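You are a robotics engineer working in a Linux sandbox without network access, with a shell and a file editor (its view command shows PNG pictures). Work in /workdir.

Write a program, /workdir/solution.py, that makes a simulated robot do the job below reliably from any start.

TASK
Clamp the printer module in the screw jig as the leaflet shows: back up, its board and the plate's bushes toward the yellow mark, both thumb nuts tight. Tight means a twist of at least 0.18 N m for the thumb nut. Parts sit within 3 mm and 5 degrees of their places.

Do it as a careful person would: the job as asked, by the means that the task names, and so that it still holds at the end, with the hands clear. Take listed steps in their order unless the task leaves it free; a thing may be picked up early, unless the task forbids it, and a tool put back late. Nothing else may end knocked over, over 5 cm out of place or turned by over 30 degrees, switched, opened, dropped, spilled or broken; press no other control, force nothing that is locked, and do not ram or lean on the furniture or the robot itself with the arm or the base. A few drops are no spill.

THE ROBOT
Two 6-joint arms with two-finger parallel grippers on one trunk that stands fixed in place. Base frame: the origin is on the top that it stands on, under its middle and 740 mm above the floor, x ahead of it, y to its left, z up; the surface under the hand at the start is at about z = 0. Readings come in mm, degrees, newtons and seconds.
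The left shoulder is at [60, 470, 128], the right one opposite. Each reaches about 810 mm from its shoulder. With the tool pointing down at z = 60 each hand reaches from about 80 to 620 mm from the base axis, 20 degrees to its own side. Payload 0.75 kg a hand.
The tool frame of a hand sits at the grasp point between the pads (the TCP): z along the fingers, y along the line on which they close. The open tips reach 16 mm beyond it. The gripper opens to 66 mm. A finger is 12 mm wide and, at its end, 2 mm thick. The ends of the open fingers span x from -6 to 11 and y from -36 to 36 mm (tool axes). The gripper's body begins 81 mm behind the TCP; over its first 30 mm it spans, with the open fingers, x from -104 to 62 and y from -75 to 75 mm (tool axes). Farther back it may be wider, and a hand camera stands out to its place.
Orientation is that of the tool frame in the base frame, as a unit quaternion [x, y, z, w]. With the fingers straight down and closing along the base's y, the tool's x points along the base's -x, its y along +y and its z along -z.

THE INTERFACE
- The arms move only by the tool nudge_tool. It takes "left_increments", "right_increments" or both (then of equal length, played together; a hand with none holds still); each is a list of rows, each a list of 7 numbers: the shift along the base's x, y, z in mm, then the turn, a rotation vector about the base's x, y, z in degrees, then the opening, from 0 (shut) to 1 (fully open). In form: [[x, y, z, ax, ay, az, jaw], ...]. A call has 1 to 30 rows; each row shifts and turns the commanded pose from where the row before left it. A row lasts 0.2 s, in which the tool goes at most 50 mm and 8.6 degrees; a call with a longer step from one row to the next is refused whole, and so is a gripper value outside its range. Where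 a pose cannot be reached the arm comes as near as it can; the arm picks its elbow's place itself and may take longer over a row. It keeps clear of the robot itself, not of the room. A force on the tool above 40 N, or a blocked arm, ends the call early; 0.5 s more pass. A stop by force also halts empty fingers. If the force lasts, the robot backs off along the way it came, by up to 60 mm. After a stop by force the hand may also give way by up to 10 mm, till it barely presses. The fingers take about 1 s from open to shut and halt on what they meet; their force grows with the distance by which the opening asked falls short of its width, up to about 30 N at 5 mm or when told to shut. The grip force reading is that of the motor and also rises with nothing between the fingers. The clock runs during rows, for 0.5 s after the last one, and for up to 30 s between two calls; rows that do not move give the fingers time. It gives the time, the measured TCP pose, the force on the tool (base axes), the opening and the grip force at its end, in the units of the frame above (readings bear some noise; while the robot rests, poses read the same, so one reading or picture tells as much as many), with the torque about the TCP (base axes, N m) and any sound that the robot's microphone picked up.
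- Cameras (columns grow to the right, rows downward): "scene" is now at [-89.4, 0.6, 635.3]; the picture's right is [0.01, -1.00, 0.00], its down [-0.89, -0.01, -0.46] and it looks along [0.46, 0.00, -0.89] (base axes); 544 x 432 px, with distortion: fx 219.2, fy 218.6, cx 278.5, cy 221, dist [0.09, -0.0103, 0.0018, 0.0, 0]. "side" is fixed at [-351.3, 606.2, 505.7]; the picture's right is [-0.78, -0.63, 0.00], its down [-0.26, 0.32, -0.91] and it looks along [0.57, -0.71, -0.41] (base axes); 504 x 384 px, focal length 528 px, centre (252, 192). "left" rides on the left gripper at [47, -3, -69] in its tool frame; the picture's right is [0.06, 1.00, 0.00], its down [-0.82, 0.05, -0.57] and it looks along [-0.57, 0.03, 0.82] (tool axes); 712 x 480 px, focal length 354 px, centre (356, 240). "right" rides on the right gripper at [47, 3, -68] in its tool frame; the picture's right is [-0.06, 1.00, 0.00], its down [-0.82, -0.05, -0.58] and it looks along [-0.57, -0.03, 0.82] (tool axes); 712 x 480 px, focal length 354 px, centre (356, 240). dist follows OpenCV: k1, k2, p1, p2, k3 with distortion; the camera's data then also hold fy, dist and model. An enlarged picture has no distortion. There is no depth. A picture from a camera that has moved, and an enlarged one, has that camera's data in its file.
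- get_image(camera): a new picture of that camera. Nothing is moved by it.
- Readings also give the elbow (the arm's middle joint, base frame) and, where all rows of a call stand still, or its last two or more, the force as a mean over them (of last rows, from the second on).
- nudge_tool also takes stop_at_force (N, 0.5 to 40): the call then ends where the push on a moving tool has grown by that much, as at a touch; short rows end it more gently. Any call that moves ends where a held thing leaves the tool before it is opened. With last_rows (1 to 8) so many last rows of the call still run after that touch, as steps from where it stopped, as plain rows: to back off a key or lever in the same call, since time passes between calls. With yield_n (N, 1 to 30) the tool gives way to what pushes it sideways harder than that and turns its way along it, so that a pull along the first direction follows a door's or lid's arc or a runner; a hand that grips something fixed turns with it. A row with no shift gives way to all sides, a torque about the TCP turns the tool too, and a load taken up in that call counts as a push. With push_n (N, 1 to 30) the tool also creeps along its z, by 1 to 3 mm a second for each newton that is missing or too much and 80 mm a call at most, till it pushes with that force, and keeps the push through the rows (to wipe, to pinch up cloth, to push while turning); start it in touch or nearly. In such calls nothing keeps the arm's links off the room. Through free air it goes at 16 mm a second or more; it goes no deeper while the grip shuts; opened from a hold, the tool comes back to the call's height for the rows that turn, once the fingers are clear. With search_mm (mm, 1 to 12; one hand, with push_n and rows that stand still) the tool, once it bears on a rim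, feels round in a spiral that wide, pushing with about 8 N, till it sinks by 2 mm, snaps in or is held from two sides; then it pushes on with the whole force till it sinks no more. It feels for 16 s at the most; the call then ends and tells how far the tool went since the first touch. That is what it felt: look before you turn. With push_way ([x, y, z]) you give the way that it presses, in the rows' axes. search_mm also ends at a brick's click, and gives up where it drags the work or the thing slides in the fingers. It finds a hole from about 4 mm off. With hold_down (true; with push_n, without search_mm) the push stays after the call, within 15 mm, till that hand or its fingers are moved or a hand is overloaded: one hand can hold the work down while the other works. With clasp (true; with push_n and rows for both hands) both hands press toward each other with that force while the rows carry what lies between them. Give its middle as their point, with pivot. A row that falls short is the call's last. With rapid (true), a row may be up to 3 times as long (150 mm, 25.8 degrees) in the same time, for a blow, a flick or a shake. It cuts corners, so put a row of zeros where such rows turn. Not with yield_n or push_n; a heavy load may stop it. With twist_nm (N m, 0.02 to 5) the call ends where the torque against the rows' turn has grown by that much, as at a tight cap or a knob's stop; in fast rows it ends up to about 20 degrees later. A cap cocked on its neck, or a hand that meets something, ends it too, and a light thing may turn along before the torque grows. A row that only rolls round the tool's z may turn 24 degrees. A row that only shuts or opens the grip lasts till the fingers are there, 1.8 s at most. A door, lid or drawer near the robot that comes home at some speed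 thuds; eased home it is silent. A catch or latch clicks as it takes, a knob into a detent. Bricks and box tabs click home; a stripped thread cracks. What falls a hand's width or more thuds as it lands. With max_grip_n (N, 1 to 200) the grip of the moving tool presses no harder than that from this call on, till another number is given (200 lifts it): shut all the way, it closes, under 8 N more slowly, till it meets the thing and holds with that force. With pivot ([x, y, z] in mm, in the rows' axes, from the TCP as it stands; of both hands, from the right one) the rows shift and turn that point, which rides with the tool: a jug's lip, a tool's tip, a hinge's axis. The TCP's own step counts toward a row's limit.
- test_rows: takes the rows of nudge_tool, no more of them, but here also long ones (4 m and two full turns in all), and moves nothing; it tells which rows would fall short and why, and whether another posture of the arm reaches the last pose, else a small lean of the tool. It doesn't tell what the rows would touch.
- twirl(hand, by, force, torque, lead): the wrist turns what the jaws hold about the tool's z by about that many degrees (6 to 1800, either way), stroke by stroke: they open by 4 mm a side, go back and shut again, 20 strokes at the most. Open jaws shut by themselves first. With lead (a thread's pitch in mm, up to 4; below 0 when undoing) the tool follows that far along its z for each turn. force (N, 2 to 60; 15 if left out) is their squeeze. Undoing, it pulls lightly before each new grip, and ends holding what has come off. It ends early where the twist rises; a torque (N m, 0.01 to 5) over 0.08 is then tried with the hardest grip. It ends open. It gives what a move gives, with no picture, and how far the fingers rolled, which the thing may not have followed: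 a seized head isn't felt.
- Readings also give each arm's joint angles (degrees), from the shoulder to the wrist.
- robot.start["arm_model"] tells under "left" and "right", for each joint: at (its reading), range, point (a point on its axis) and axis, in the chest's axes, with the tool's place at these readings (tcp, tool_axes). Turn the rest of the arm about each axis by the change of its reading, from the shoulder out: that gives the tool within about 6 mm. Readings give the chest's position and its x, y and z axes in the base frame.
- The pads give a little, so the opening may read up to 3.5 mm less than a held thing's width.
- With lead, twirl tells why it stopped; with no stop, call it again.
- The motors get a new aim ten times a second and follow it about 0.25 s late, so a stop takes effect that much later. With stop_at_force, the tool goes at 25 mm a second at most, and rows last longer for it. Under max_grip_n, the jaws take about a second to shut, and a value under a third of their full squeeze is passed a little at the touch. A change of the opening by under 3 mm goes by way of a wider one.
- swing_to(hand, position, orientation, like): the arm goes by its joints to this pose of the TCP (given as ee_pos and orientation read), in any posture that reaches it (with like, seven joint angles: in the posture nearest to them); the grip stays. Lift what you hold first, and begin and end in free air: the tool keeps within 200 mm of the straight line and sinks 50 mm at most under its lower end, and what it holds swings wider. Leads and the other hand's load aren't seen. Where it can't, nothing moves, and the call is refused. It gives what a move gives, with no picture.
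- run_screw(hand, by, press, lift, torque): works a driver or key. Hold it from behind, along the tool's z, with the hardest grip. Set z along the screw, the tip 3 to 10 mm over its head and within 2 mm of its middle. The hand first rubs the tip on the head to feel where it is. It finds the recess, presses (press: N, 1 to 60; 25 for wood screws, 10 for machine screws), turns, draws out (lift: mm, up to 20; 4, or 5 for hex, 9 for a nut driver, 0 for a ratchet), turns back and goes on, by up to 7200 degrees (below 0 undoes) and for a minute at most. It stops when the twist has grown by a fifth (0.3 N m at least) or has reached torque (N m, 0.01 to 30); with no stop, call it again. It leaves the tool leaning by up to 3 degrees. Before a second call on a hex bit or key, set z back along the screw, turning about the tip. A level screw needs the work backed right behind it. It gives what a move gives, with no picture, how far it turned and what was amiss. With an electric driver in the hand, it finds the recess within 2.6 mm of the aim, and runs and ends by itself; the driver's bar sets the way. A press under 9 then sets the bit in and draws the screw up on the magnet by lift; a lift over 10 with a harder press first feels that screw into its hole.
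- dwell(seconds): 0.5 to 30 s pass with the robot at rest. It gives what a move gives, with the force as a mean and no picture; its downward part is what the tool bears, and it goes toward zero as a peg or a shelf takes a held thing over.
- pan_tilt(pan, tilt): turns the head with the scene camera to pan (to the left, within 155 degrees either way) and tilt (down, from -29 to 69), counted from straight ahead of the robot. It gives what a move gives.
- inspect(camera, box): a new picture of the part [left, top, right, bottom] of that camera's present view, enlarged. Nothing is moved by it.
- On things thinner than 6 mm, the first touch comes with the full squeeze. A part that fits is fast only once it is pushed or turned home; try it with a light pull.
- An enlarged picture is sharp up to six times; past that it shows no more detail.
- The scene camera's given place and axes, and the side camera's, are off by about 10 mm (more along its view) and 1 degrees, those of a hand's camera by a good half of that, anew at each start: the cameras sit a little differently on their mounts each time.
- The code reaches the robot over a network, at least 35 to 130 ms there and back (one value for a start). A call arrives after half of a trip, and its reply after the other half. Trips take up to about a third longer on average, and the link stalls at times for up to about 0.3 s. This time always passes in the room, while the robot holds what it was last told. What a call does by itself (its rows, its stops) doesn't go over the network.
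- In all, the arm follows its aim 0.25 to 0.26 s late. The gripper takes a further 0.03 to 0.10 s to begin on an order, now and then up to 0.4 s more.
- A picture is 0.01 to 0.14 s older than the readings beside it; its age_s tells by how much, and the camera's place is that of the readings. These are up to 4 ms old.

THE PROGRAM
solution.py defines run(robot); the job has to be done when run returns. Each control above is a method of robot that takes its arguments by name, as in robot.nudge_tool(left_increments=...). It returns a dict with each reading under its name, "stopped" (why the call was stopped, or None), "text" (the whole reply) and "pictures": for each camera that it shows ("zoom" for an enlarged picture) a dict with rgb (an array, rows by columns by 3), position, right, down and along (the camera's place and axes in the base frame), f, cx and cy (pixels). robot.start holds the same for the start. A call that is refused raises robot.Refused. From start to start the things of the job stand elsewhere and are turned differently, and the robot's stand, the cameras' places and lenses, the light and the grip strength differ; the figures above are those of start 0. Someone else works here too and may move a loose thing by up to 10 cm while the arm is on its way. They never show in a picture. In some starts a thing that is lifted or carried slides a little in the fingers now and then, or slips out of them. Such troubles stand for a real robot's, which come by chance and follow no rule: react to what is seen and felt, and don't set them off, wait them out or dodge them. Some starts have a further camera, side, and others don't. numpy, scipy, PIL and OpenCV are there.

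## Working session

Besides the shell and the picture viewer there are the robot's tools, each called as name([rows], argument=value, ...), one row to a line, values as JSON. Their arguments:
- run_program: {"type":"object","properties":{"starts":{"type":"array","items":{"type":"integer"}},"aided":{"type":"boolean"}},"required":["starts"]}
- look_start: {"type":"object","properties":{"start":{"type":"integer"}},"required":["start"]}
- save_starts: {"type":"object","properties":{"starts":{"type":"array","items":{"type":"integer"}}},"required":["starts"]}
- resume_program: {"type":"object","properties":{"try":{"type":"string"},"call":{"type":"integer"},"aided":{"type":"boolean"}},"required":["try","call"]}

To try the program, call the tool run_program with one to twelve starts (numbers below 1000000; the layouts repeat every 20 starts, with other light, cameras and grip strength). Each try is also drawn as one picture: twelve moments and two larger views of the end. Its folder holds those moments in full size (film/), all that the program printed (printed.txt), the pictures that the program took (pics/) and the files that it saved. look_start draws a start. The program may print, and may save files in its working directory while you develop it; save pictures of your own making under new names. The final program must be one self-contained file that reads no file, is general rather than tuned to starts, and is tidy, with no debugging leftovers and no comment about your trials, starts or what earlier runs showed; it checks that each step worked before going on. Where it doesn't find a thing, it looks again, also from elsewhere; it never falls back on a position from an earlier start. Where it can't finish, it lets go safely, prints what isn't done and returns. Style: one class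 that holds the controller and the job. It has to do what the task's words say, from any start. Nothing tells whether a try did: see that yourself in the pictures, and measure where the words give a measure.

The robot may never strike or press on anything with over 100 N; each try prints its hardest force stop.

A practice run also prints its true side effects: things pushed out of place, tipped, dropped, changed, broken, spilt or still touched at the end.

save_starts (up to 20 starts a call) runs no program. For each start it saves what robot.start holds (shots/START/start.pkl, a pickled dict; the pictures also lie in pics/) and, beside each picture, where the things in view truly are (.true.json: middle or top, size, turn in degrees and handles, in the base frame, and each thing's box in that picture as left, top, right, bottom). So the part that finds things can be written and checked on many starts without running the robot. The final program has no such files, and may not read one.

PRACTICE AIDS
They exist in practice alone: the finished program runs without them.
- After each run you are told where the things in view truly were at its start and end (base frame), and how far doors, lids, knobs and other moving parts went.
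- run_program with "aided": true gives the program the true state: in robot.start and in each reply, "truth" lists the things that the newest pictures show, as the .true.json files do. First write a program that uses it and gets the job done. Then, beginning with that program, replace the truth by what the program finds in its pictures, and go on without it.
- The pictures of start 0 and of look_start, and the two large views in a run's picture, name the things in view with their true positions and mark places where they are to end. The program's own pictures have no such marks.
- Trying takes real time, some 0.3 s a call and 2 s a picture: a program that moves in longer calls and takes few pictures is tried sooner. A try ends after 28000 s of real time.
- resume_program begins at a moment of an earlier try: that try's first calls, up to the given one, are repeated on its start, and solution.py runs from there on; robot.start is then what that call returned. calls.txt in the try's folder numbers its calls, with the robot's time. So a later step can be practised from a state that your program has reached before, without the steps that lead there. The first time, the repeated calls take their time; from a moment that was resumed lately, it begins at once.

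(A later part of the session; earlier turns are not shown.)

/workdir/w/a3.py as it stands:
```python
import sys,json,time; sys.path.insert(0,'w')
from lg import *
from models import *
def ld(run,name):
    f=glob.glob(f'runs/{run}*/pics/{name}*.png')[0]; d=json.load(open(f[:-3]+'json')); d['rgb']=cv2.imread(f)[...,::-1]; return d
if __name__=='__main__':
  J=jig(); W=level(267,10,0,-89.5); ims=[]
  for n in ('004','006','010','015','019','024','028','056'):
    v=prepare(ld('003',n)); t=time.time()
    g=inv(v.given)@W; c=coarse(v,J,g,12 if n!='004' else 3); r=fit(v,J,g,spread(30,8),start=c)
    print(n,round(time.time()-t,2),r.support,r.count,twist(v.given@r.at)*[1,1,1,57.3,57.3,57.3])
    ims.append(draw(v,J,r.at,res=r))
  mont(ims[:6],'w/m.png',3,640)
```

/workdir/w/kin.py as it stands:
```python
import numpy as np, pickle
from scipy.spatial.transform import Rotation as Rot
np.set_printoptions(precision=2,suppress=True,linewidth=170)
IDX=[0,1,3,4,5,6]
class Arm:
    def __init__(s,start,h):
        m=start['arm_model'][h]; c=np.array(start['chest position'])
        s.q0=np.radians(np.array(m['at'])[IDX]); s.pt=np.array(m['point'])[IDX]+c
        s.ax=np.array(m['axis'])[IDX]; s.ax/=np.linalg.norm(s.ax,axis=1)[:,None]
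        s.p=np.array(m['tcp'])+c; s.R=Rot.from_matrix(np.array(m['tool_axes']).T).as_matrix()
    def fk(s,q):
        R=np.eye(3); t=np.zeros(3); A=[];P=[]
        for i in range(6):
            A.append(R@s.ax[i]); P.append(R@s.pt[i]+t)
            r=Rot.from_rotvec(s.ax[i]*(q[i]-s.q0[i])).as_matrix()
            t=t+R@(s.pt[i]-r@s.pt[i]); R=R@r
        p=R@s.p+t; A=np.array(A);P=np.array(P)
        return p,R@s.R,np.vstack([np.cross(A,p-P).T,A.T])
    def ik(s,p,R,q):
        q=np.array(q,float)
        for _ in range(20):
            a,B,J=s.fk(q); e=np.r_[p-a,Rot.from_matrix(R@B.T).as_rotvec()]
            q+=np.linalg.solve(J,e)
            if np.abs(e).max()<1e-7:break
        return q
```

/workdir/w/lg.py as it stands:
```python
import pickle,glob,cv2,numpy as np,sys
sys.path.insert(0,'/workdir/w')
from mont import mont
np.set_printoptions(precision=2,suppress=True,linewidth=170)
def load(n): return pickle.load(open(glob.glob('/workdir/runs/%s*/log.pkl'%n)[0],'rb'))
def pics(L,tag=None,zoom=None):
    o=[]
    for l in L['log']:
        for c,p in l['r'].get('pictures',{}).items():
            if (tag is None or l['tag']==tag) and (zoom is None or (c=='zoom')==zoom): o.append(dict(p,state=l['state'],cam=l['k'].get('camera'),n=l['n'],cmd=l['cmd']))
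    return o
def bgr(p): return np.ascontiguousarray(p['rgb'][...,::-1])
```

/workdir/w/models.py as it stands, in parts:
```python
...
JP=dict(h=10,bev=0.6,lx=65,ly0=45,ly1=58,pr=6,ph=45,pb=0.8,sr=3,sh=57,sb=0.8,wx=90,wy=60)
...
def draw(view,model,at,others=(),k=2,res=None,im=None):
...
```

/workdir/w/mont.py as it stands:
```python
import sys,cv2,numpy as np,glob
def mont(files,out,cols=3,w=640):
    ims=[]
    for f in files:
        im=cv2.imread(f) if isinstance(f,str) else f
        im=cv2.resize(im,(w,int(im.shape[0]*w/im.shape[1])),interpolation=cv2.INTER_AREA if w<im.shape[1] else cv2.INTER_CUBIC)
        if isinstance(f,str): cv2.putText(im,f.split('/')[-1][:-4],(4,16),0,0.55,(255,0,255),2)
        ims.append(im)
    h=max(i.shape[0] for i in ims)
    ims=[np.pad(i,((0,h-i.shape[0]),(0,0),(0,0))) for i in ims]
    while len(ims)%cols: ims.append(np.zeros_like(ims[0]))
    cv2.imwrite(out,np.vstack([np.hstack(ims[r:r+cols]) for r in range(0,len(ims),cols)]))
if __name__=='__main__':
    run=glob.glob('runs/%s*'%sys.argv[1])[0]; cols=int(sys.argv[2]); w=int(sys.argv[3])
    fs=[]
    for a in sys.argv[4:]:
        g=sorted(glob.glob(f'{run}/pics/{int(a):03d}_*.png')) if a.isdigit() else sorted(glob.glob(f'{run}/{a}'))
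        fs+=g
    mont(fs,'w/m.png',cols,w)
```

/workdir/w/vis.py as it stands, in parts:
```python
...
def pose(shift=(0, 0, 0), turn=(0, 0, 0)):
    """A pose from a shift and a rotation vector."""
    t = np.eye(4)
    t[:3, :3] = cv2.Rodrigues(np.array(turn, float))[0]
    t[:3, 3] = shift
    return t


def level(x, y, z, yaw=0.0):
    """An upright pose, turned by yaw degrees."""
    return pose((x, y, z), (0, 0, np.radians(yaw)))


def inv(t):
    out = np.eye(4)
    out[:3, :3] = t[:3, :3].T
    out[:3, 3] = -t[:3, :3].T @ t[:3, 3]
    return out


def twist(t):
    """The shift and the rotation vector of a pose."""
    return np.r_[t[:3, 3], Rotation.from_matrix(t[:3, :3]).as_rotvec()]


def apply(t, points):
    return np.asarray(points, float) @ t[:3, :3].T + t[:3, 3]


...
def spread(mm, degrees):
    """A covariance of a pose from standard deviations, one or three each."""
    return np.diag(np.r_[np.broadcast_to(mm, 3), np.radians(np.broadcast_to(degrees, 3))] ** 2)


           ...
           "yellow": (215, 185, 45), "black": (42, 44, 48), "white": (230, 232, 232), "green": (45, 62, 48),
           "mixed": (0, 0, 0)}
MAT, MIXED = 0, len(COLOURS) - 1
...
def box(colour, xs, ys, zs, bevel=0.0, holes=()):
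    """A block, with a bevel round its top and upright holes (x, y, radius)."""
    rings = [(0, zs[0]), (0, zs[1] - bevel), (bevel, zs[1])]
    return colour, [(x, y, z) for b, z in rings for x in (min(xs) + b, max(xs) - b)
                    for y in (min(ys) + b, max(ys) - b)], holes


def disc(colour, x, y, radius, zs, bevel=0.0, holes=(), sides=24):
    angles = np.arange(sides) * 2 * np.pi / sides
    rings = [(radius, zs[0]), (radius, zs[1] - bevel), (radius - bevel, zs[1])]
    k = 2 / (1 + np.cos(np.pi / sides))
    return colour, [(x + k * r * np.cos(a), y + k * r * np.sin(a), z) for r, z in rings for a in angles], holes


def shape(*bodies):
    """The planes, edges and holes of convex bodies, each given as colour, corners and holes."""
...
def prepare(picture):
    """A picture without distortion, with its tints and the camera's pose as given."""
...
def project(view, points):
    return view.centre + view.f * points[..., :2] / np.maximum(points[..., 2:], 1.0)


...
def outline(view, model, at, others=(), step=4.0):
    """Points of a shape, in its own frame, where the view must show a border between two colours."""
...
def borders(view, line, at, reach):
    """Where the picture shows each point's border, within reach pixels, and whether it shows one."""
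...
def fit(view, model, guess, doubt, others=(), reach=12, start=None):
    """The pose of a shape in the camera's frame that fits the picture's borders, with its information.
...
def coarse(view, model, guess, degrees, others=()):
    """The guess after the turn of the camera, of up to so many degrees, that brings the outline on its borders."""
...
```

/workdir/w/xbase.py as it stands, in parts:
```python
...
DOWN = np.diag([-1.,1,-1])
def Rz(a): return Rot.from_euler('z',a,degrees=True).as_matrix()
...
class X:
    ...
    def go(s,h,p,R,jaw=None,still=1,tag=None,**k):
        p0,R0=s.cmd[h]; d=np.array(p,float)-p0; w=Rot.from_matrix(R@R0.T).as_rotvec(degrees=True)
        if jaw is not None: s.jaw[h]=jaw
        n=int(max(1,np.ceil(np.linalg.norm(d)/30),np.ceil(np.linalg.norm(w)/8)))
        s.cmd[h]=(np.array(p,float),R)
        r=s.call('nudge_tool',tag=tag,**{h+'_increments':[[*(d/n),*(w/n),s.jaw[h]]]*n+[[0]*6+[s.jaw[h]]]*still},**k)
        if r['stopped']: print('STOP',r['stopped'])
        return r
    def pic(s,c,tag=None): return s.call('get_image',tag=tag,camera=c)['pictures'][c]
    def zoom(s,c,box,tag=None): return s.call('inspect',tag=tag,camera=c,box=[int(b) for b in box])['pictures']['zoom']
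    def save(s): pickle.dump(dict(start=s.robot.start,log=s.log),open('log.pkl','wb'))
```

View /workdir/w/m.png

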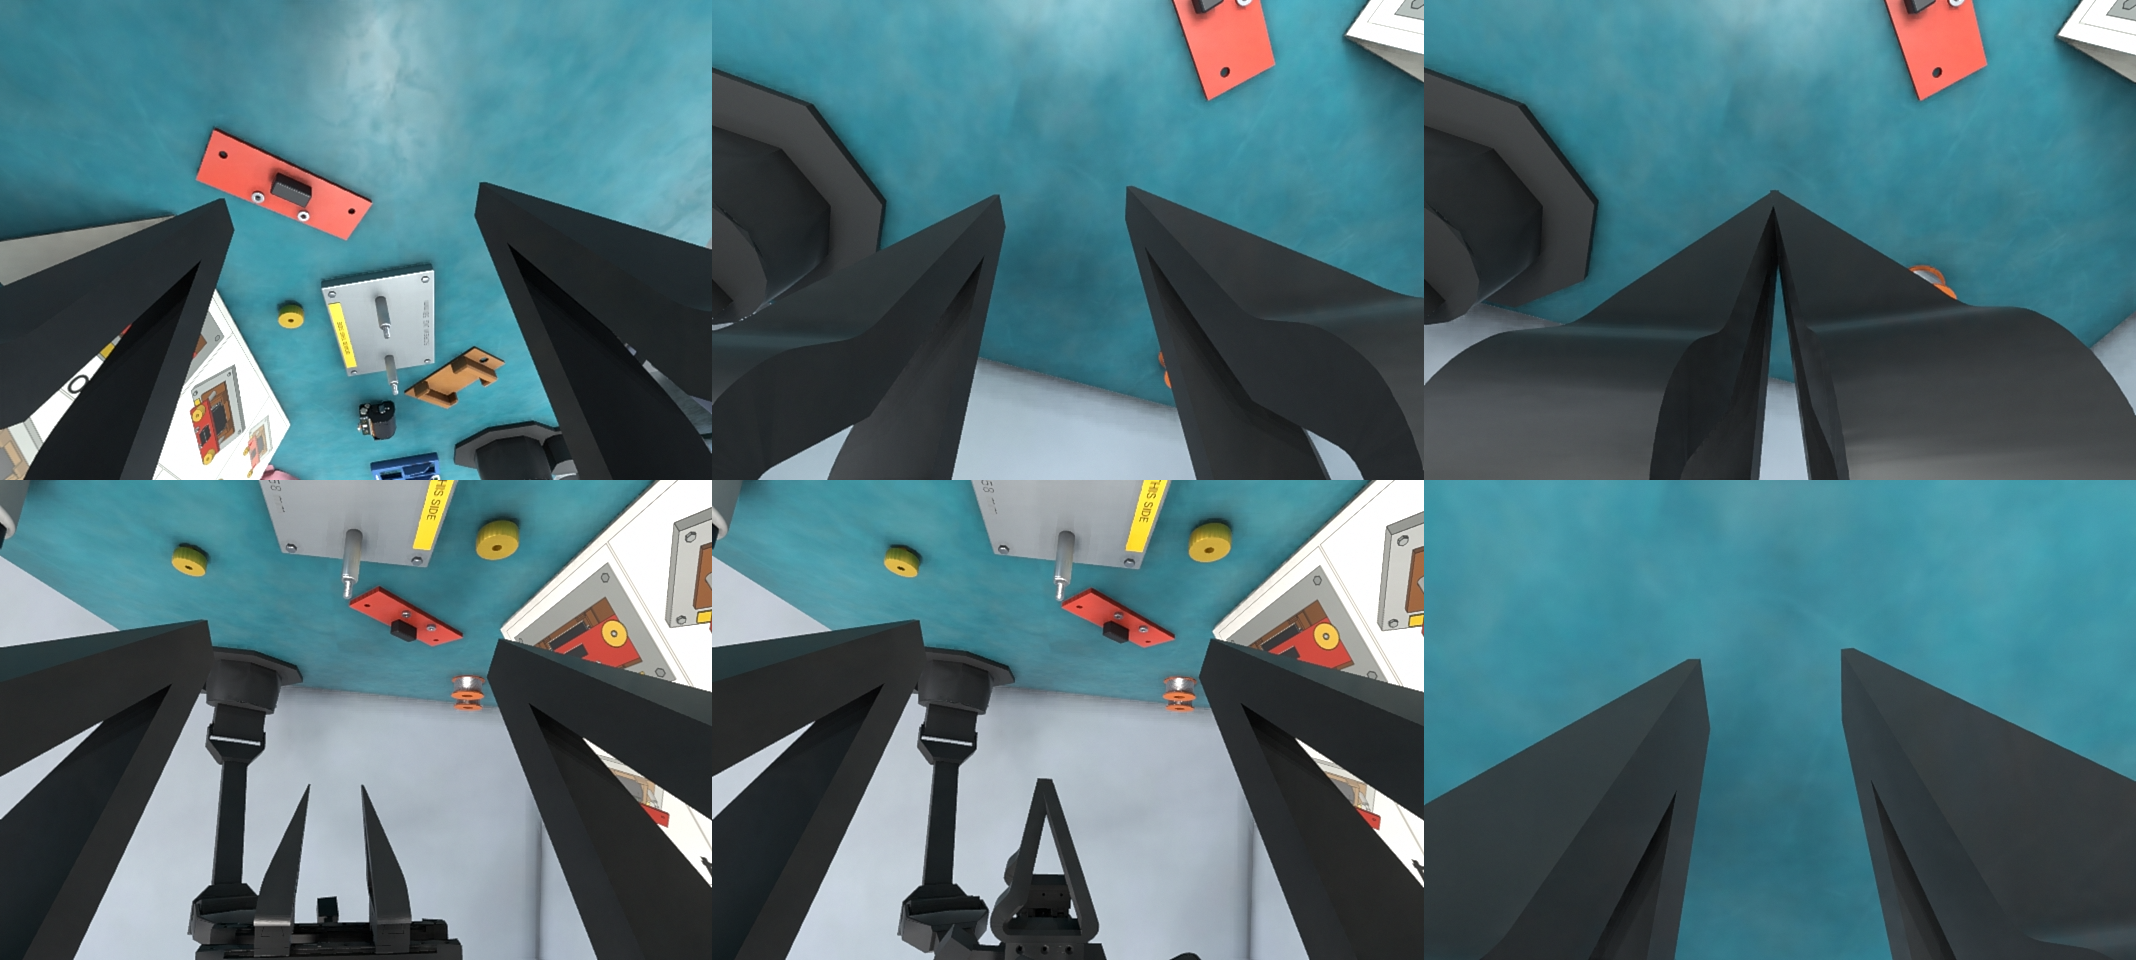

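```bash
cd /workdir; cat > w/cal.py <<'EOF'
from lg import *
from models import *
from scipy.spatial import cKDTree
def calibrate(groups,P,free,iters=5,spans=(8,5,4,3,2.5,2.5,2.5,2.5),verbose=True,sig=3.0):
    """groups: dict(at, guess, doubt, items=[(view, make(P)->model, others)])"""
    P=dict(P); P0=dict(P)
    for it in range(iters):
        span=spans[min(it,len(spans)-1)]
        n=len(free); H=np.eye(n)/sig**2; g=np.array([(P0[k]-P[k])/sig**2 for k in free]); back=[]; allm=[]
        cache={}
        def mk(make,j):
            key=(id(make),j)
            if key not in cache: cache[key]=make(**(P if j<0 else {**P,free[j]:P[free[j]]+0.1}))
            return cache[key]
        for G in groups:
            A=[];B=[];r=[];w=[]
            for view,make,others in G['items']:
                at=G['at']; m=mk(make,-1); line=outline(view,m,at,others)
                if len(line.points)<5: continue
                tg,found=borders(view,line,at,span*max(1,view.f/800))
                seen=apply(at,line.points); px=project(view,seen); miss=np.sum((tg-px)*line.normals,1)
                pull=np.c_[line.normals,-np.sum(line.normals*seen[:,:2],1)/seen[:,2]]*(view.f/seen[:,2:])@at[:3,:3]
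                a=np.c_[pull,np.cross(line.points,pull)]; b=np.zeros((len(px),n))
                for j in range(n):
                    l2=outline(view,mk(make,j),at,others); p2=project(view,apply(at,l2.points))
                    d,i=cKDTree(np.c_[p2,l2.normals*30,l2.inside*50]).query(np.c_[px,line.normals*30,line.inside*50])
                    v=np.sum((p2[i]-px)*(line.normals+l2.normals[i])/2,1)/0.1
                    b[:,j]=np.where((d<6)&(np.abs(v)<2.5*view.f/seen[:,2]),v,0)
                sc=span/4*max(1,view.f/800)
                A.append(a);B.append(b);r.append(miss);w.append(found/(1+(miss/sc)**2)**2/1.0); allm.append(np.where(found,np.abs(miss),9))
            if not A: back.append(None); continue
            A=np.vstack(A);B=np.vstack(B);r=np.concatenate(r);w=np.concatenate(w)
            pr=np.linalg.inv(G['doubt']); Haa=A.T*w@A+pr; ga=A.T@(w*r)-pr@twist(inv(G['guess'])@G['at']); Hab=A.T*w@B
            Hi=np.linalg.inv(Haa); H+=B.T*w@B-Hab.T@Hi@Hab; g+=B.T@(w*r)-Hab.T@Hi@ga; back.append((Hi,ga,Hab))
        d=np.linalg.solve(H,g) if n else np.zeros(0)
        for k,x in zip(free,d): P[k]+=x
        for G,b in zip(groups,back):
            if b: s=b[0]@(b[1]-b[2]@d); G['at']=G['at']@pose(s[:3],s[3:])
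        allm=np.concatenate(allm)
        if verbose: print(it,'med %.2f in1 %.2f'%(np.median(allm),np.mean(allm<1)),' '.join('%s=%.2f'%(k,P[k]) for k in free),flush=True)
    if n and verbose: print('sd',np.sqrt(np.diag(np.linalg.inv(H))))
    return P
def toolpose(st,h):
    T=np.eye(4); T[:3,:3]=Rotation.from_quat(st[h+'_orientation']).as_matrix(); T[:3,3]=st[h+'_ee_pos']; return T
EOF
cat >> w/models.py <<'EOF'
FP=dict(zt=16,xa=-5,xb=5,ya=0,yb=1.5,xc=-20,xd=20,yc=2,yd=18,zb=-30)
def fingers(w,**k):
    p=SimpleNamespace(**{**FP,**k})
    one=[(x,y,p.zt) for x in (p.xa,p.xb) for y in (p.ya,p.yb)]+[(x,y,p.zb) for x in (p.xc,p.xd) for y in (p.yc,p.yd)]
    return shape(*[('black',[(x,s*(w/2+y),z) for x,y,z in one],()) for s in S])
EOF
cat > w/a4.py <<'EOF'
import sys; sys.path.insert(0,'w')
from cal import *
import functools
L=load('004'); items=[]
for p in pics(L,'finger'):
    v=prepare(p); items.append((v,functools.partial(fingers,p['state']['right_grip_width']),()))
    g=inv(v.given)@toolpose(p['state'],'right')
items=items[2:10]
groups=[dict(at=g,guess=g,doubt=spread(4,0.5),items=items)]
P=calibrate(groups,FP,[],iters=4,spans=(24,16,12,8))
P=calibrate(groups,FP,['xa','xb','ya','yb','xc','xd','yc','yd'],iters=8,spans=(24,16,12,8,5,3))
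print(twist(inv(g)@groups[0]['at'])*[1,1,1,57.3,57.3,57.3])
mont([draw(v,m(**P),groups[0]['at']) for v,m,_ in items[:6]],'w/m.png',3,640)
for h in ('left','right'):
  for i in range(0,20,5):
    s=pickle.load(open(f'shots/{i}/start.pkl','rb')); print(h,twist(inv(toolpose(s,h))@prepare(s['pictures'][h]).given)*[1,1,1,57.3,57.3,57.3])
EOF
python3 w/a4.py
```

```text
0 med 9.00 in1 0.01 
1 med 6.79 in1 0.13 
2 med 3.64 in1 0.30 
3 med 3.44 in1 0.32 
0 med 3.50 in1 0.33 xa=-2.96 xb=6.99 ya=-0.09 yb=1.41 xc=-20.39 xd=17.85 yc=4.42 yd=20.42
1 med 0.57 in1 0.61 xa=-0.32 xb=9.66 ya=-0.06 yb=1.60 xc=-17.65 xd=18.29 yc=4.52 yd=21.74
2 med 0.40 in1 0.77 xa=-0.92 xb=9.14 ya=-0.07 yb=1.60 xc=-17.23 xd=18.06 yc=4.49 yd=22.19
3 med 0.34 in1 0.79 xa=-1.49 xb=8.59 ya=-0.07 yb=1.60 xc=-17.45 xd=17.59 yc=4.46 yd=22.37
4 med 0.34 in1 0.79 xa=-1.81 xb=8.27 ya=-0.08 yb=1.62 xc=-17.76 xd=17.22 yc=4.46 yd=22.36
5 med 0.33 in1 0.79 xa=-2.45 xb=7.61 ya=-0.08 yb=1.65 xc=-18.36 xd=16.54 yc=4.45 yd=22.38
6 med 0.31 in1 0.79 xa=-2.51 xb=7.55 ya=-0.08 yb=1.66 xc=-18.36 xd=16.50 yc=4.44 yd=22.37
7 med 0.31 in1 0.79 xa=-2.46 xb=7.59 ya=-0.08 yb=1.67 xc=-18.25 xd=16.57 yc=4.43 yd=22.37
sd [1.39 1.38 0.01 0.05 1.38 1.39 0.04 0.16]
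[-2.58 -2.09 -2.51  0.25  0.03 -0.45]
left [ 45.94  -4.31 -68.38 -27.92 -26.45  83.65]
left [ 47.91  -3.01 -68.55 -28.11 -26.34  83.48]
left [ 46.41  -3.85 -68.16 -28.08 -26.46  83.58]
left [ 47.31  -1.62 -68.34 -28.03 -26.46  83.56]
right [ 47.8    2.6  -68.84 -26.83 -28.6   90.3 ]
right [ 47.21   3.31 -68.75 -26.99 -28.51  90.11]
right [ 47.75   2.71 -68.55 -26.97 -28.65  90.13]
right [ 46.31   3.04 -68.85 -26.63 -28.48  90.13]
```

View /workdir/w/m.png

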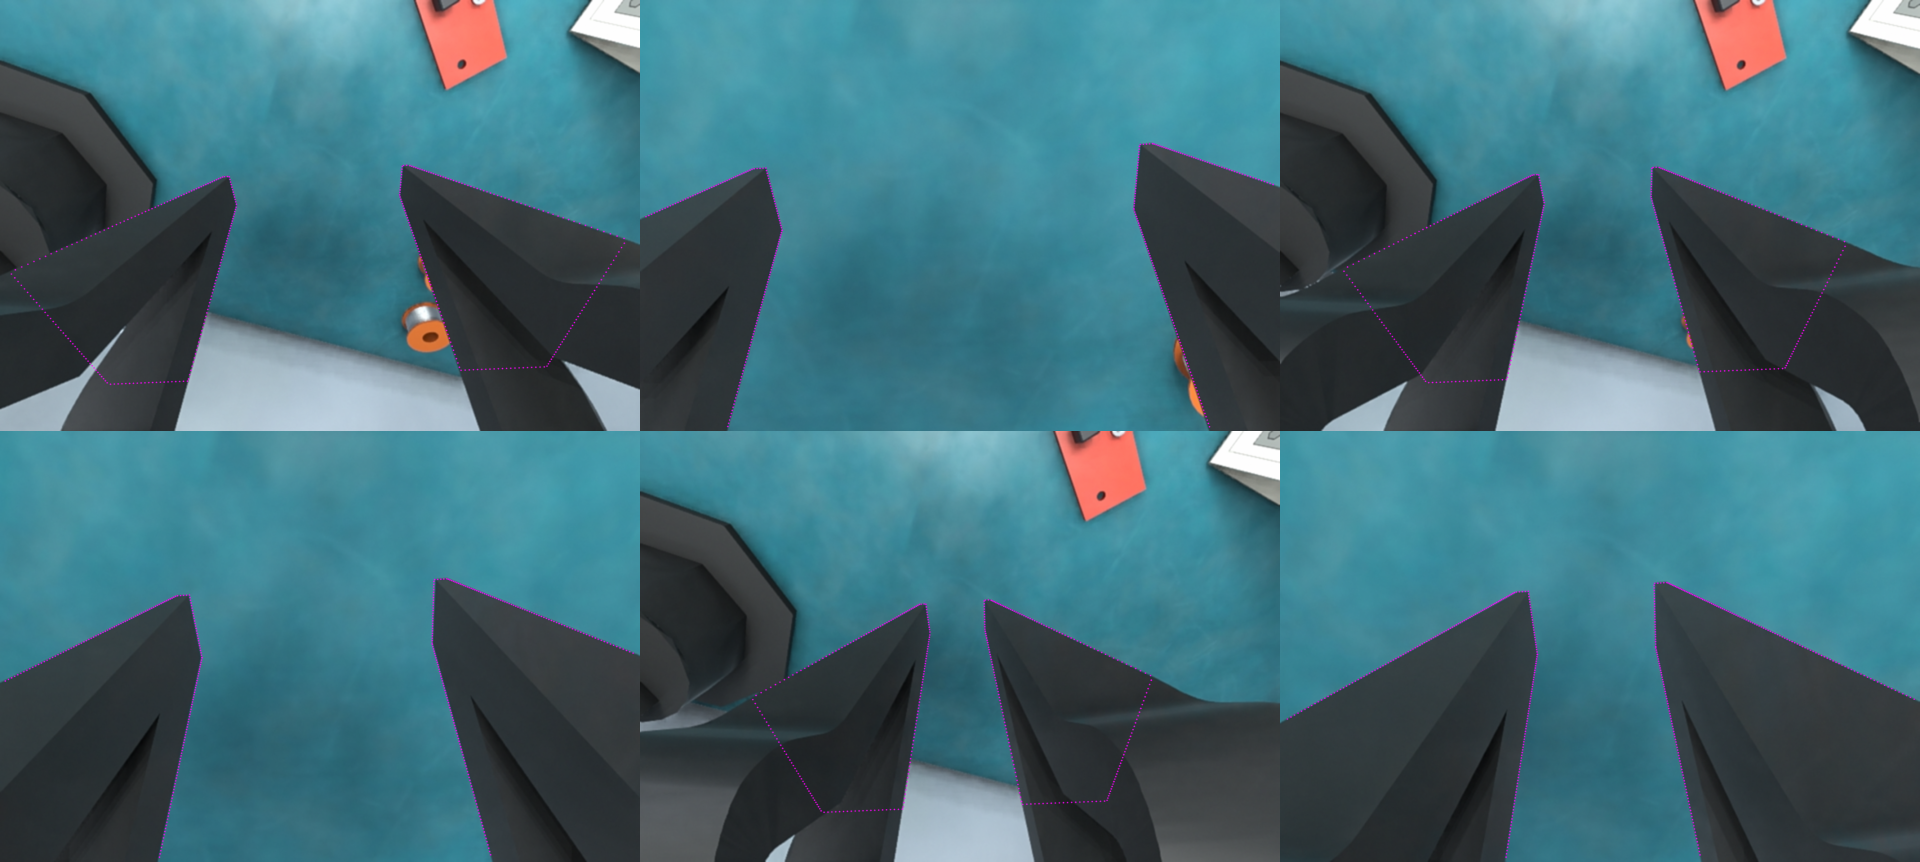

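```bash
cd /workdir; python3 - <<'EOF'
s=open('w/models.py').read()
i=s.index('FP=dict')
s=s[:i]+'''FP=dict(zt=16,xa=-2.5,xb=7.5,ya=0,yb=1.7,xc=-18.3,xd=16.5,yc=4.4,yd=22.4,zb=-30,xe=16.5,dx=0)
def fingers(w,**k):
    p=SimpleNamespace(**{**FP,**k})
    one=[(x,y,p.zt) for x in (p.xa,p.xb) for y in (p.ya,p.yb)]+[(x,y,p.zb) for x in (p.xc,p.xd) for y in (p.yc,p.yd)]
    rear=[(x,y,-24) for x in (-17,17) for y in (3,21)]+[(x,y,-55) for x in (-28,30) for y in (6,34)]
    return shape(*[(c,[(x+p.dx,s*(w/2+y),z) for x,y,z in b],()) for s in S for c,b in (('black',one),('mixed',rear))])
'''
open('w/models.py','w').write(s)
EOF
cat > w/a4.py <<'EOF'
import sys; sys.path.insert(0,'w')
from cal import *
import functools
L=load('004'); items=[]
for p in pics(L,'finger'):
    v=prepare(p); items.append((v,functools.partial(fingers,p['state']['right_grip_width']),()))
    g=inv(v.given)@toolpose(p['state'],'right')
items=items[2:10]
groups=[dict(at=g@pose((-2.5,-2,-2.5)),guess=g,doubt=spread(4,0.5),items=items)]
for h in ('left','right'):
  for i in range(20):
    s=pickle.load(open(f'shots/{i}/start.pkl','rb')); v=prepare(s['pictures'][h]); g=inv(v.given)@toolpose(s,h)
    m=functools.partial(fingers,s[h+'_grip_width'])
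    r=fit(v,m(),g,spread(4,0.5),reach=24)
    groups.append(dict(at=r.at,guess=g,doubt=spread(4,0.5),items=[(v,m,())],h=h,i=i,sup=r.support))
P=calibrate(groups,FP,['xa','xb','ya','yb','xc','xd','yc','yd'],iters=4,spans=(5,3,2.5,2.5))
D=np.array([twist(inv(G['guess'])@G['at'])*[1,1,1,57.3,57.3,57.3] for G in groups])
print(D[1:].mean(0),D[1:].std(0))
for G,d in list(zip(groups,D))[1::3]: print(G['h'],G['i'],round(G['sup'],2),d,twist(inv(G['at']))*[1,1,1,57.3,57.3,57.3])
for k in (slice(1,21),slice(21,41)):
    A=np.array([twist(inv(G['at']))*[1,1,1,57.3,57.3,57.3] for G in groups[k]]); B=np.array([twist(inv(G['guess']))*[1,1,1,57.3,57.3,57.3] for G in groups[k]]); print('true',A.mean(0),A.std(0),'given',B.mean(0),B.std(0))
EOF
python3 w/a4.py
```

```text
0 med 0.33 in1 0.66 xa=-1.20 xb=8.73 ya=-0.09 yb=1.64 xc=-17.83 xd=17.64 yc=4.54 yd=22.49
1 med 0.18 in1 0.73 xa=-1.18 xb=8.74 ya=-0.10 yb=1.65 xc=-17.86 xd=17.68 yc=4.56 yd=22.49
2 med 0.16 in1 0.73 xa=-1.20 xb=8.71 ya=-0.10 yb=1.66 xc=-17.90 xd=17.67 yc=4.56 yd=22.45
3 med 0.16 in1 0.74 xa=-1.19 xb=8.72 ya=-0.10 yb=1.67 xc=-17.88 xd=17.71 yc=4.56 yd=22.38
sd [0.58 0.58 0.01 0.05 0.58 0.58 0.03 0.17]
[ 0.09  0.13 -0.45  0.08 -0.   -0.02] [2.49 2.75 3.2  0.3  0.32 0.33]
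left 0 0.25 [ 1.25  2.41  0.22  0.37 -0.22 -0.17] [ 44.45  -7.02 -68.73 -28.02 -26.07  83.96]
left 3 0.38 [-1.21  1.91  0.37  0.17 -0.   -0.06] [ 49.02  -3.58 -68.49 -28.32 -26.36  83.78]
left 6 0.95 [ 0.55  3.19  0.78 -0.15 -0.07 -0.48] [ 48.02  -6.05 -69.39 -27.85 -26.55  84.08]
left 9 0.71 [-2.88  0.78 -4.24  0.51  0.06  0.19] [ 49.16  -3.53 -64.02 -28.62 -26.26  83.68]
left 12 0.23 [-3.71 -1.32 -1.27 -0.06  0.08  0.05] [ 51.85  -0.26 -67.09 -28.1  -26.62  83.65]
left 15 0.44 [ 3.29 -0.04 -2.33  0.27  0.04  0.02] [ 44.07  -1.91 -65.97 -28.28 -26.29  83.61]
left 18 0.96 [-0.32  1.67 -2.82 -0.24  0.64  0.09] [ 47.13  -3.69 -65.23 -28.34 -27.2   83.37]
right 1 0.76 [ 1.09  5.64 -1.32 -0.66 -0.19  0.04] [ 45.53  -1.36 -67.71 -26.29 -28.83  89.92]
right 4 0.71 [-0.13 -5.78  8.08 -0.15  0.68  0.13] [ 47.97   9.25 -76.14 -27.38 -29.18  90.06]
right 7 0.3 [ 2.2  -2.09 -1.25 -0.41 -0.23  0.04] [ 45.27   5.96 -67.45 -26.32 -28.63  90.08]
right 10 0.86 [ 0.82  4.04 -1.33 -0.22 -0.86  0.01] [ 45.91  -1.08 -67.93 -26.11 -28.15  90.19]
right 13 0.69 [0.26 2.5  3.32 0.54 0.25 1.11] [ 46.61  -1.95 -71.64 -27.79 -28.1   89.24]
right 16 0.31 [ 2.33  0.09 -1.05 -0.07  0.03 -0.02] [ 44.55   3.76 -67.65 -26.79 -28.68  90.29]
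right 19 1.0 [ 3.37  0.9   0.41 -0.11 -0.02 -0.42] [ 44.09   2.74 -68.86 -26.61 -28.64  90.58]
true [ 47.53  -3.7  -67.6  -28.22 -26.33  83.72] [2.47 2.6  3.06 0.27 0.31 0.33] given [ 47.31  -2.78 -68.42 -28.09 -26.47  83.63] [1.05 0.98 0.15 0.08 0.09 0.07]
true [ 46.58   3.47 -68.67 -26.86 -28.59  90.22] [2.56 2.95 3.16 0.4  0.32 0.35] given [ 46.97   2.96 -68.76 -26.86 -28.56  90.22] [0.53 0.47 0.17 0.09 0.08 0.08]
```

```bash
cd /workdir; sed -i 's/"mixed": (0, 0, 0)}/"grey": (105, 110, 114), "mixed": (0, 0, 0)}/' w/vis.py; python3 - <<'EOF'
s=open('w/models.py').read()
i=s.index('JP=dict'); j=s.index('NP=dict')
s=s[:i]+'''JP=dict(h=10,lx=65,ly0=45,ly1=58,pr=6,ph=45,pb=0.8,sr=3,sh=57,sb=0.8,wx=89.7,wy=59.7,px=58,py=0)
def jig(**k):
    p=SimpleNamespace(**{**JP,**k})
    return shape(box('steel',(-p.wx,p.wx),(-p.wy,p.wy),(p.h-0.2,p.h)),box('yellow',(-p.lx,p.lx),(p.ly0,p.ly1),(p.h,p.h+0.2)),
        *[disc('grey',p.px*s,p.py,p.pr,(p.h,p.ph-3)) for s in S],*[disc('mixed',p.px*s,p.py,p.pr,(p.ph-3,p.ph),sides=12) for s in S],*[disc('mixed',p.px*s,p.py,p.sr,(p.ph,p.sh),sides=12) for s in S])
'''+s[j:]
s=s.replace("FP=dict(zt=16,xa=-2.5,xb=7.5,ya=0,yb=1.7,xc=-18.3,xd=16.5,yc=4.4,yd=22.4","FP=dict(zt=16,xa=-1.5,xb=8.4,ya=-0.1,yb=1.67,xc=-18.2,xd=17.4,yc=4.55,yd=22.4")
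open('w/models.py','w').write(s)
EOF
cat > w/a5.py <<'EOF'
import sys; sys.path.insert(0,'w')
from cal import *
from a3 import ld
log=pickle.load(open('runs/003_start0/log.pkl','rb'))
F=fingers(66.2); W=level(267,10,0,-89.5); J=jig(); groups=[]
st=pickle.load(open('shots/0/start.pkl','rb')); M={}
for h in ('left','right'):
    v=prepare(ld('003','035' if h=='right' else '043')); g=inv(prepare(st['pictures'][h]).given)@toolpose(st,h)
    r=fit(v,F,g,spread(4,0.5),reach=24,start=coarse(v,F,g,5)); M[h]=r.at; print(h,r.support,twist(inv(g)@r.at)*[1,1,1,57.3,57.3,57.3])
for ns in (('004',),('006','007','008'),('010','011','013'),('015','016','017'),('019','020','021'),('024','025','026'),('028','029','030'),('056',)):
    vs=[prepare(ld('003',n)) for n in ns]; v=vs[0]; oth=[] if ns[0]=='004' else [(F,M['left' if ns[0]=='056' else 'right'])]
    g=inv(v.given)@W; c=coarse(v,J,g,10 if ns[0]!='004' else 3,oth); r=fit(v,J,g,spread(30,8),oth,start=c,reach=24)
    print(ns,r.support,r.count,twist(v.given@r.at)*[1,1,1,57.3,57.3,57.3])
    groups.append(dict(at=r.at,guess=g,doubt=spread(30,8),items=[(v,jig,oth) for v in vs]))
P=calibrate(groups,JP,['lx','ly0','ly1','pr','wx','wy','py'],iters=5)
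J=jig(**P); ims=[]
for G in groups:
    for v,_,o in G['items'][1:]:
        ims.append(draw(v,J,G['at'],o,res=fit(v,J,G['at'],spread(0.01,0.01),o,reach=3)))
    print(twist(v.given@G['at'])*[1,1,1,57.3,57.3,57.3])
mont([ims[i] for i in (0,1,4,5,6,8)],'w/m.png',3,640)
EOF
python3 w/a5.py
```

```text
left 0.43703703703703706 [ 5.05  0.29  1.58  0.32 -0.26 -0.2 ]
right 0.8053435114503816 [-2.57 -1.44 -2.69  0.1  -0.02 -0.35]
('004',) 0.985632183908046 343 [261.57  -1.48   0.72  -0.39  -1.02 -89.41]
('006', '007', '008') 0.9435736677115988 301 [284.3    1.5   -0.19   0.65  -5.86 -85.08]
('010', '011', '013') 0.9372937293729373 284 [279.7    3.91  -4.49   1.35  -4.54 -84.55]
('015', '016', '017') 0.9626168224299065 309 [279.46   2.42  -1.38   0.54  -6.55 -84.91]
('019', '020', '021') 0.9538461538461539 372 [277.89   4.26  -2.08   0.47  -5.55 -84.35]
('024', '025', '026') 0.9227871939736346 490 [272.65   6.35  -4.5    0.39  -5.19 -84.11]
('028', '029', '030') 0.9530916844349681 447 [275.26   0.08  -3.13   0.69  -5.98 -84.08]
('056',) 0.9259259259259259 250 [270.39  16.53  -6.71   2.86  -1.71 -89.57]
0 med 0.50 in1 0.70 lx=65.08 ly0=44.54 ly1=57.72 pr=6.10 wx=89.51 wy=59.51 py=0.13
1 med 0.44 in1 0.81 lx=65.16 ly0=44.35 ly1=57.66 pr=6.12 wx=89.50 wy=59.47 py=0.15
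2 med 0.35 in1 0.86 lx=65.25 ly0=44.29 ly1=57.67 pr=6.13 wx=89.54 wy=59.49 py=0.13
3 med 0.27 in1 0.88 lx=65.33 ly0=44.30 ly1=57.72 pr=6.13 wx=89.59 wy=59.54 py=0.10
4 med 0.24 in1 0.88 lx=65.38 ly0=44.32 ly1=57.76 pr=6.13 wx=89.64 wy=59.58 py=0.08
sd [0.06 0.03 0.04 0.01 0.05 0.04 0.04]
[ 293.33 -467.52  -52.16 -102.08    0.31    4.8 ]
[284.25   1.4    0.34   0.89  -6.16 -85.05]
[279.61   4.03  -4.62   1.28  -4.78 -84.51]
[279.28   2.37  -1.2    0.24  -6.43 -84.88]
[277.77   4.3   -1.97   0.37  -5.79 -84.38]
[272.58   6.3   -3.89   0.4   -5.59 -84.17]
[275.29   0.17  -2.19   0.61  -5.31 -84.16]
[264.24 -54.31 -84.38  20.82  35.   -50.03]
```

View /workdir/w/m.png

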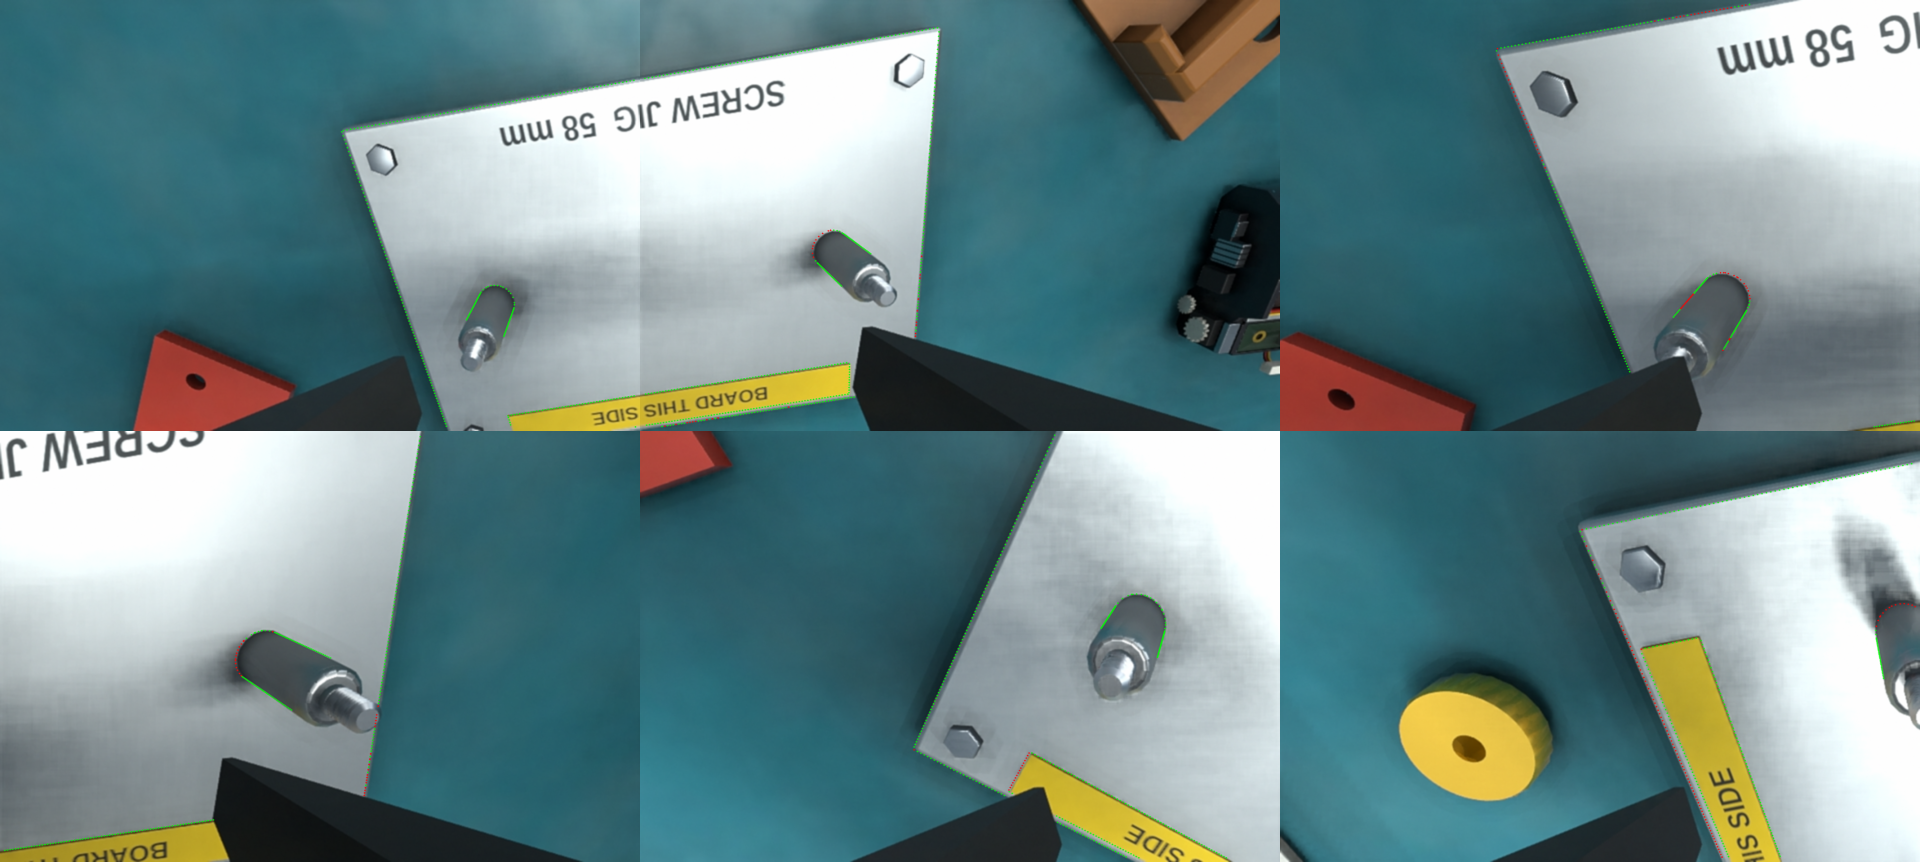

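```bash
cd /workdir; (cat w/xbase.py; sed -n '4,$p' w/kin.py) > solution.py; cat >> solution.py <<'EOF'
def run(robot):
    x=X(robot); h='right'; a=Arm(robot.start,h)
    x.go('left',[270,340,236],DOWN)
    x.go(h,[280,-300,200],Rz(-20)@DOWN,still=3); x.pic(h,tag='finger')
    x.go(h,[280,-300,200],Rz(-20)@DOWN,jaw=0.3,still=5); x.pic(h,tag='finger')
    x.zoom('scene',[235,178,330,250],tag='scene')
    x.go(h,[245,0,140],DOWN,jaw=1,still=3); x.pic(h,tag='step')
    q=a.ik(*x.cmd[h],a.q0)
    for j in range(6):
        for d in [1]*4+[-1]*8+[1]*4:
            q[j]+=np.radians(d*(0.6 if j in (0,1,2) else 1.0)); p,R,_=a.fk(q)
            x.go(h,p,R,still=1); x.pic(h,tag='step')
    rng=np.random.default_rng(0)
    for yaw in (-60,-30,0,30,60,90,120,150,120,60,0):
        R=Rz(yaw)@Rot.from_rotvec(rng.normal(0,5,3)*[1,1,0],degrees=True).as_matrix()@DOWN
        x.go(h,np.array([265,0,135])+R[:,0]*10+rng.normal(0,12,3),R); x.pic(h,tag='pose')
    x.save()
EOF
```

```text
(no output)
```

run_program(starts=[0], aided=true)

```text
start 0: the program ran to its end; ended at 135 s after 222 calls; force stops 0; side effects: none; picture: runs/005_start0/film.png
truly, at the start (base frame, mm): module nest middle [175.0, 164.0, 11.0], turned -137.0 degrees; bare printer module middle [300.0, 241.0, 16.0], turned 87.0 degrees; guide plate middle [329.0, -197.0, 11.0], turned -39.0 degrees; thumb nut middle [115.0, -110.0, 8.0], turned 167.0 degrees; thumb nut middle [367.0, -41.0, 8.0], turned 12.0 degrees; screw jig leaflet middle [531.0, 17.0, 133.0], turned -91.0 degrees; solder reel middle [465.0, -410.0, 15.0], turned 130.0 degrees; top case middle [265.0, 500.0, 16.0], turned -88.0 degrees; pink display cloth middle [544.0, 438.0, 20.0]
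truly, at the end (base frame, mm): module nest middle [175.0, 164.0, 11.0], turned -137.0 degrees; bare printer module middle [300.0, 241.0, 16.0], turned 87.0 degrees; guide plate middle [329.0, -197.0, 11.0], turned -39.0 degrees; thumb nut middle [115.0, -110.0, 8.0], turned 167.0 degrees; thumb nut middle [367.0, -41.0, 8.0], turned 12.0 degrees; top case middle [265.0, 500.0, 16.0], turned -88.0 degrees; screw jig leaflet middle [531.0, 17.0, 133.0], turned -91.0 degrees; pink display cloth middle [544.0, 438.0, 20.0]; keypad middle [220.0, 625.0, 7.0], turned -85.0 degrees; display middle [315.0, 625.0, 5.0], turned -93.0 degrees; printer cover middle [415.0, 610.0, 18.0], turned -86.0 degrees
```

```bash
cd /workdir; sed -i 's/JP=dict(h=10,lx=65,ly0=45,ly1=58,pr=6,/JP=dict(h=10,lx=65.6,ly0=44.3,ly1=57.8,pr=6.1,/' w/models.py; cat > w/a6.py <<'EOF'
import sys; sys.path.insert(0,'w')
from cal import *
from kin import Arm,IDX
import functools
L=load('005'); h='right'; a=Arm(L['start'],h)
items=[]
for p in pics(L,'finger'):
    v=prepare(p); g=inv(v.given)@toolpose(p['state'],h); F=fingers(p['state'][h+'_grip_width'])
    r=fit(v,F,g,spread(4,0.5),reach=24,start=coarse(v,F,g,5)); print(p['state'][h+'_grip_width'],r.support,twist(inv(g)@r.at)*[1,1,1,57.3,57.3,57.3]); 
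    items.append((v,functools.partial(fingers,p['state'][h+'_grip_width']),()))
G=[dict(at=r.at,guess=g,doubt=spread(3,.35),items=items)]; calibrate(G,FP,[],iters=4,spans=(3,),verbose=False); M=G[0]['at']; print(twist(inv(g)@M)*[1,1,1,57.3,57.3,57.3])
J=jig(); F=fingers(66.2); W=level(267,10,0,-89.5); out=[]; Wg=level(284,1,0,-85)@pose(turn=np.radians([5,0,0]))
for p in pics(L,'step')+pics(L,'pose'):
    v=prepare(p); g=inv(v.given)@Wg; oth=[(F,M)]
    r=fit(v,J,g,spread(30,8),oth,start=coarse(v,J,g,7,oth),reach=24); Wg=v.given@r.at
    T=W@inv(r.at)@M; Tr=v.given@inv(inv(prepare(pics(L,'finger')[0]).given)@toolpose(pics(L,'finger')[0]['state'],h))@np.eye(4)
    Tr=toolpose(p['state'],h); q0=np.radians(np.array(p['state'][h+'_joint angles'])[IDX])
    qr=a.ik(Tr[:3,3],Tr[:3,:3],q0); qc=a.ik(*p['cmd'][h],q0); qt=a.ik(T[:3,3],T[:3,:3],q0)
    out.append(dict(qr=qr,qc=qc,qt=qt,T=T,Tr=Tr,sup=r.support,at=r.at,info=r.info,given=v.given,st=p['state']))
pickle.dump((out,M),open('w/a6.pkl','wb'))
print(min(o['sup'] for o in out))
EOF
python3 w/a6.py; cat > w/plot.py <<'EOF'
import cv2,numpy as np
def plot(series,title,w=620,h=300):
    im=np.full((h,w,3),255,np.uint8); al=np.concatenate([s for s in series]); lo,hi=al.min(),al.max(); hi+=1e-6
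    cols=[(200,0,0),(0,150,0),(0,0,220),(0,140,200),(150,0,150),(100,100,100)]
    st=10**np.floor(np.log10((hi-lo)/2)); 
    for y in np.arange(np.ceil(lo/st)*st,hi,st):
        Y=int(h-10-(y-lo)/(hi-lo)*(h-30)); cv2.line(im,(35,Y),(w,Y),(225,225,225)); cv2.putText(im,'%g'%round(y,3),(0,Y+4),0,0.35,(0,0,0))
    for s,c in zip(series,cols):
        P=np.c_[40+np.arange(len(s))/max(1,len(s)-1)*(w-50),h-10-(np.array(s)-lo)/(hi-lo)*(h-30)].astype(np.int32); cv2.polylines(im,[P],False,c,1,cv2.LINE_AA)
        for p in P: cv2.circle(im,tuple(p.tolist()),2,c,-1)
    cv2.putText(im,title,(40,14),0,0.5,(0,0,0)); return im
EOF
python3 -c "
import sys; sys.path.insert(0,'w')
from lg import *; from plot import plot
o,M=pickle.load(open('w/a6.pkl','rb')); o=o[:97]
qr,qc,qt=[np.degrees([x[k] for x in o]) for k in ('qr','qc','qt')]
print((qt-qr).mean(0))
mont([plot([qc[:,j]-qc[0,j],qr[:,j]-qc[0,j],qt[:,j]-qc[0,j]-(qt-qr)[:,j].mean()],'joint %d cmd blue, read green, true red'%j,900,330) for j in range(6)],'w/m.png',2,900)
"
```

```text
66.3 0.9166666666666666 [-2.97 -1.71 -2.32  0.13 -0.04 -0.45]
19.4 0.9923371647509579 [-2.53 -1.7  -2.87  0.22 -0.02 -0.45]
[-2.72 -1.71 -2.42  0.24 -0.02 -0.39]
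0.8648648648648649
[-1.85 -0.9   0.84  5.47 -0.78  2.13]
```

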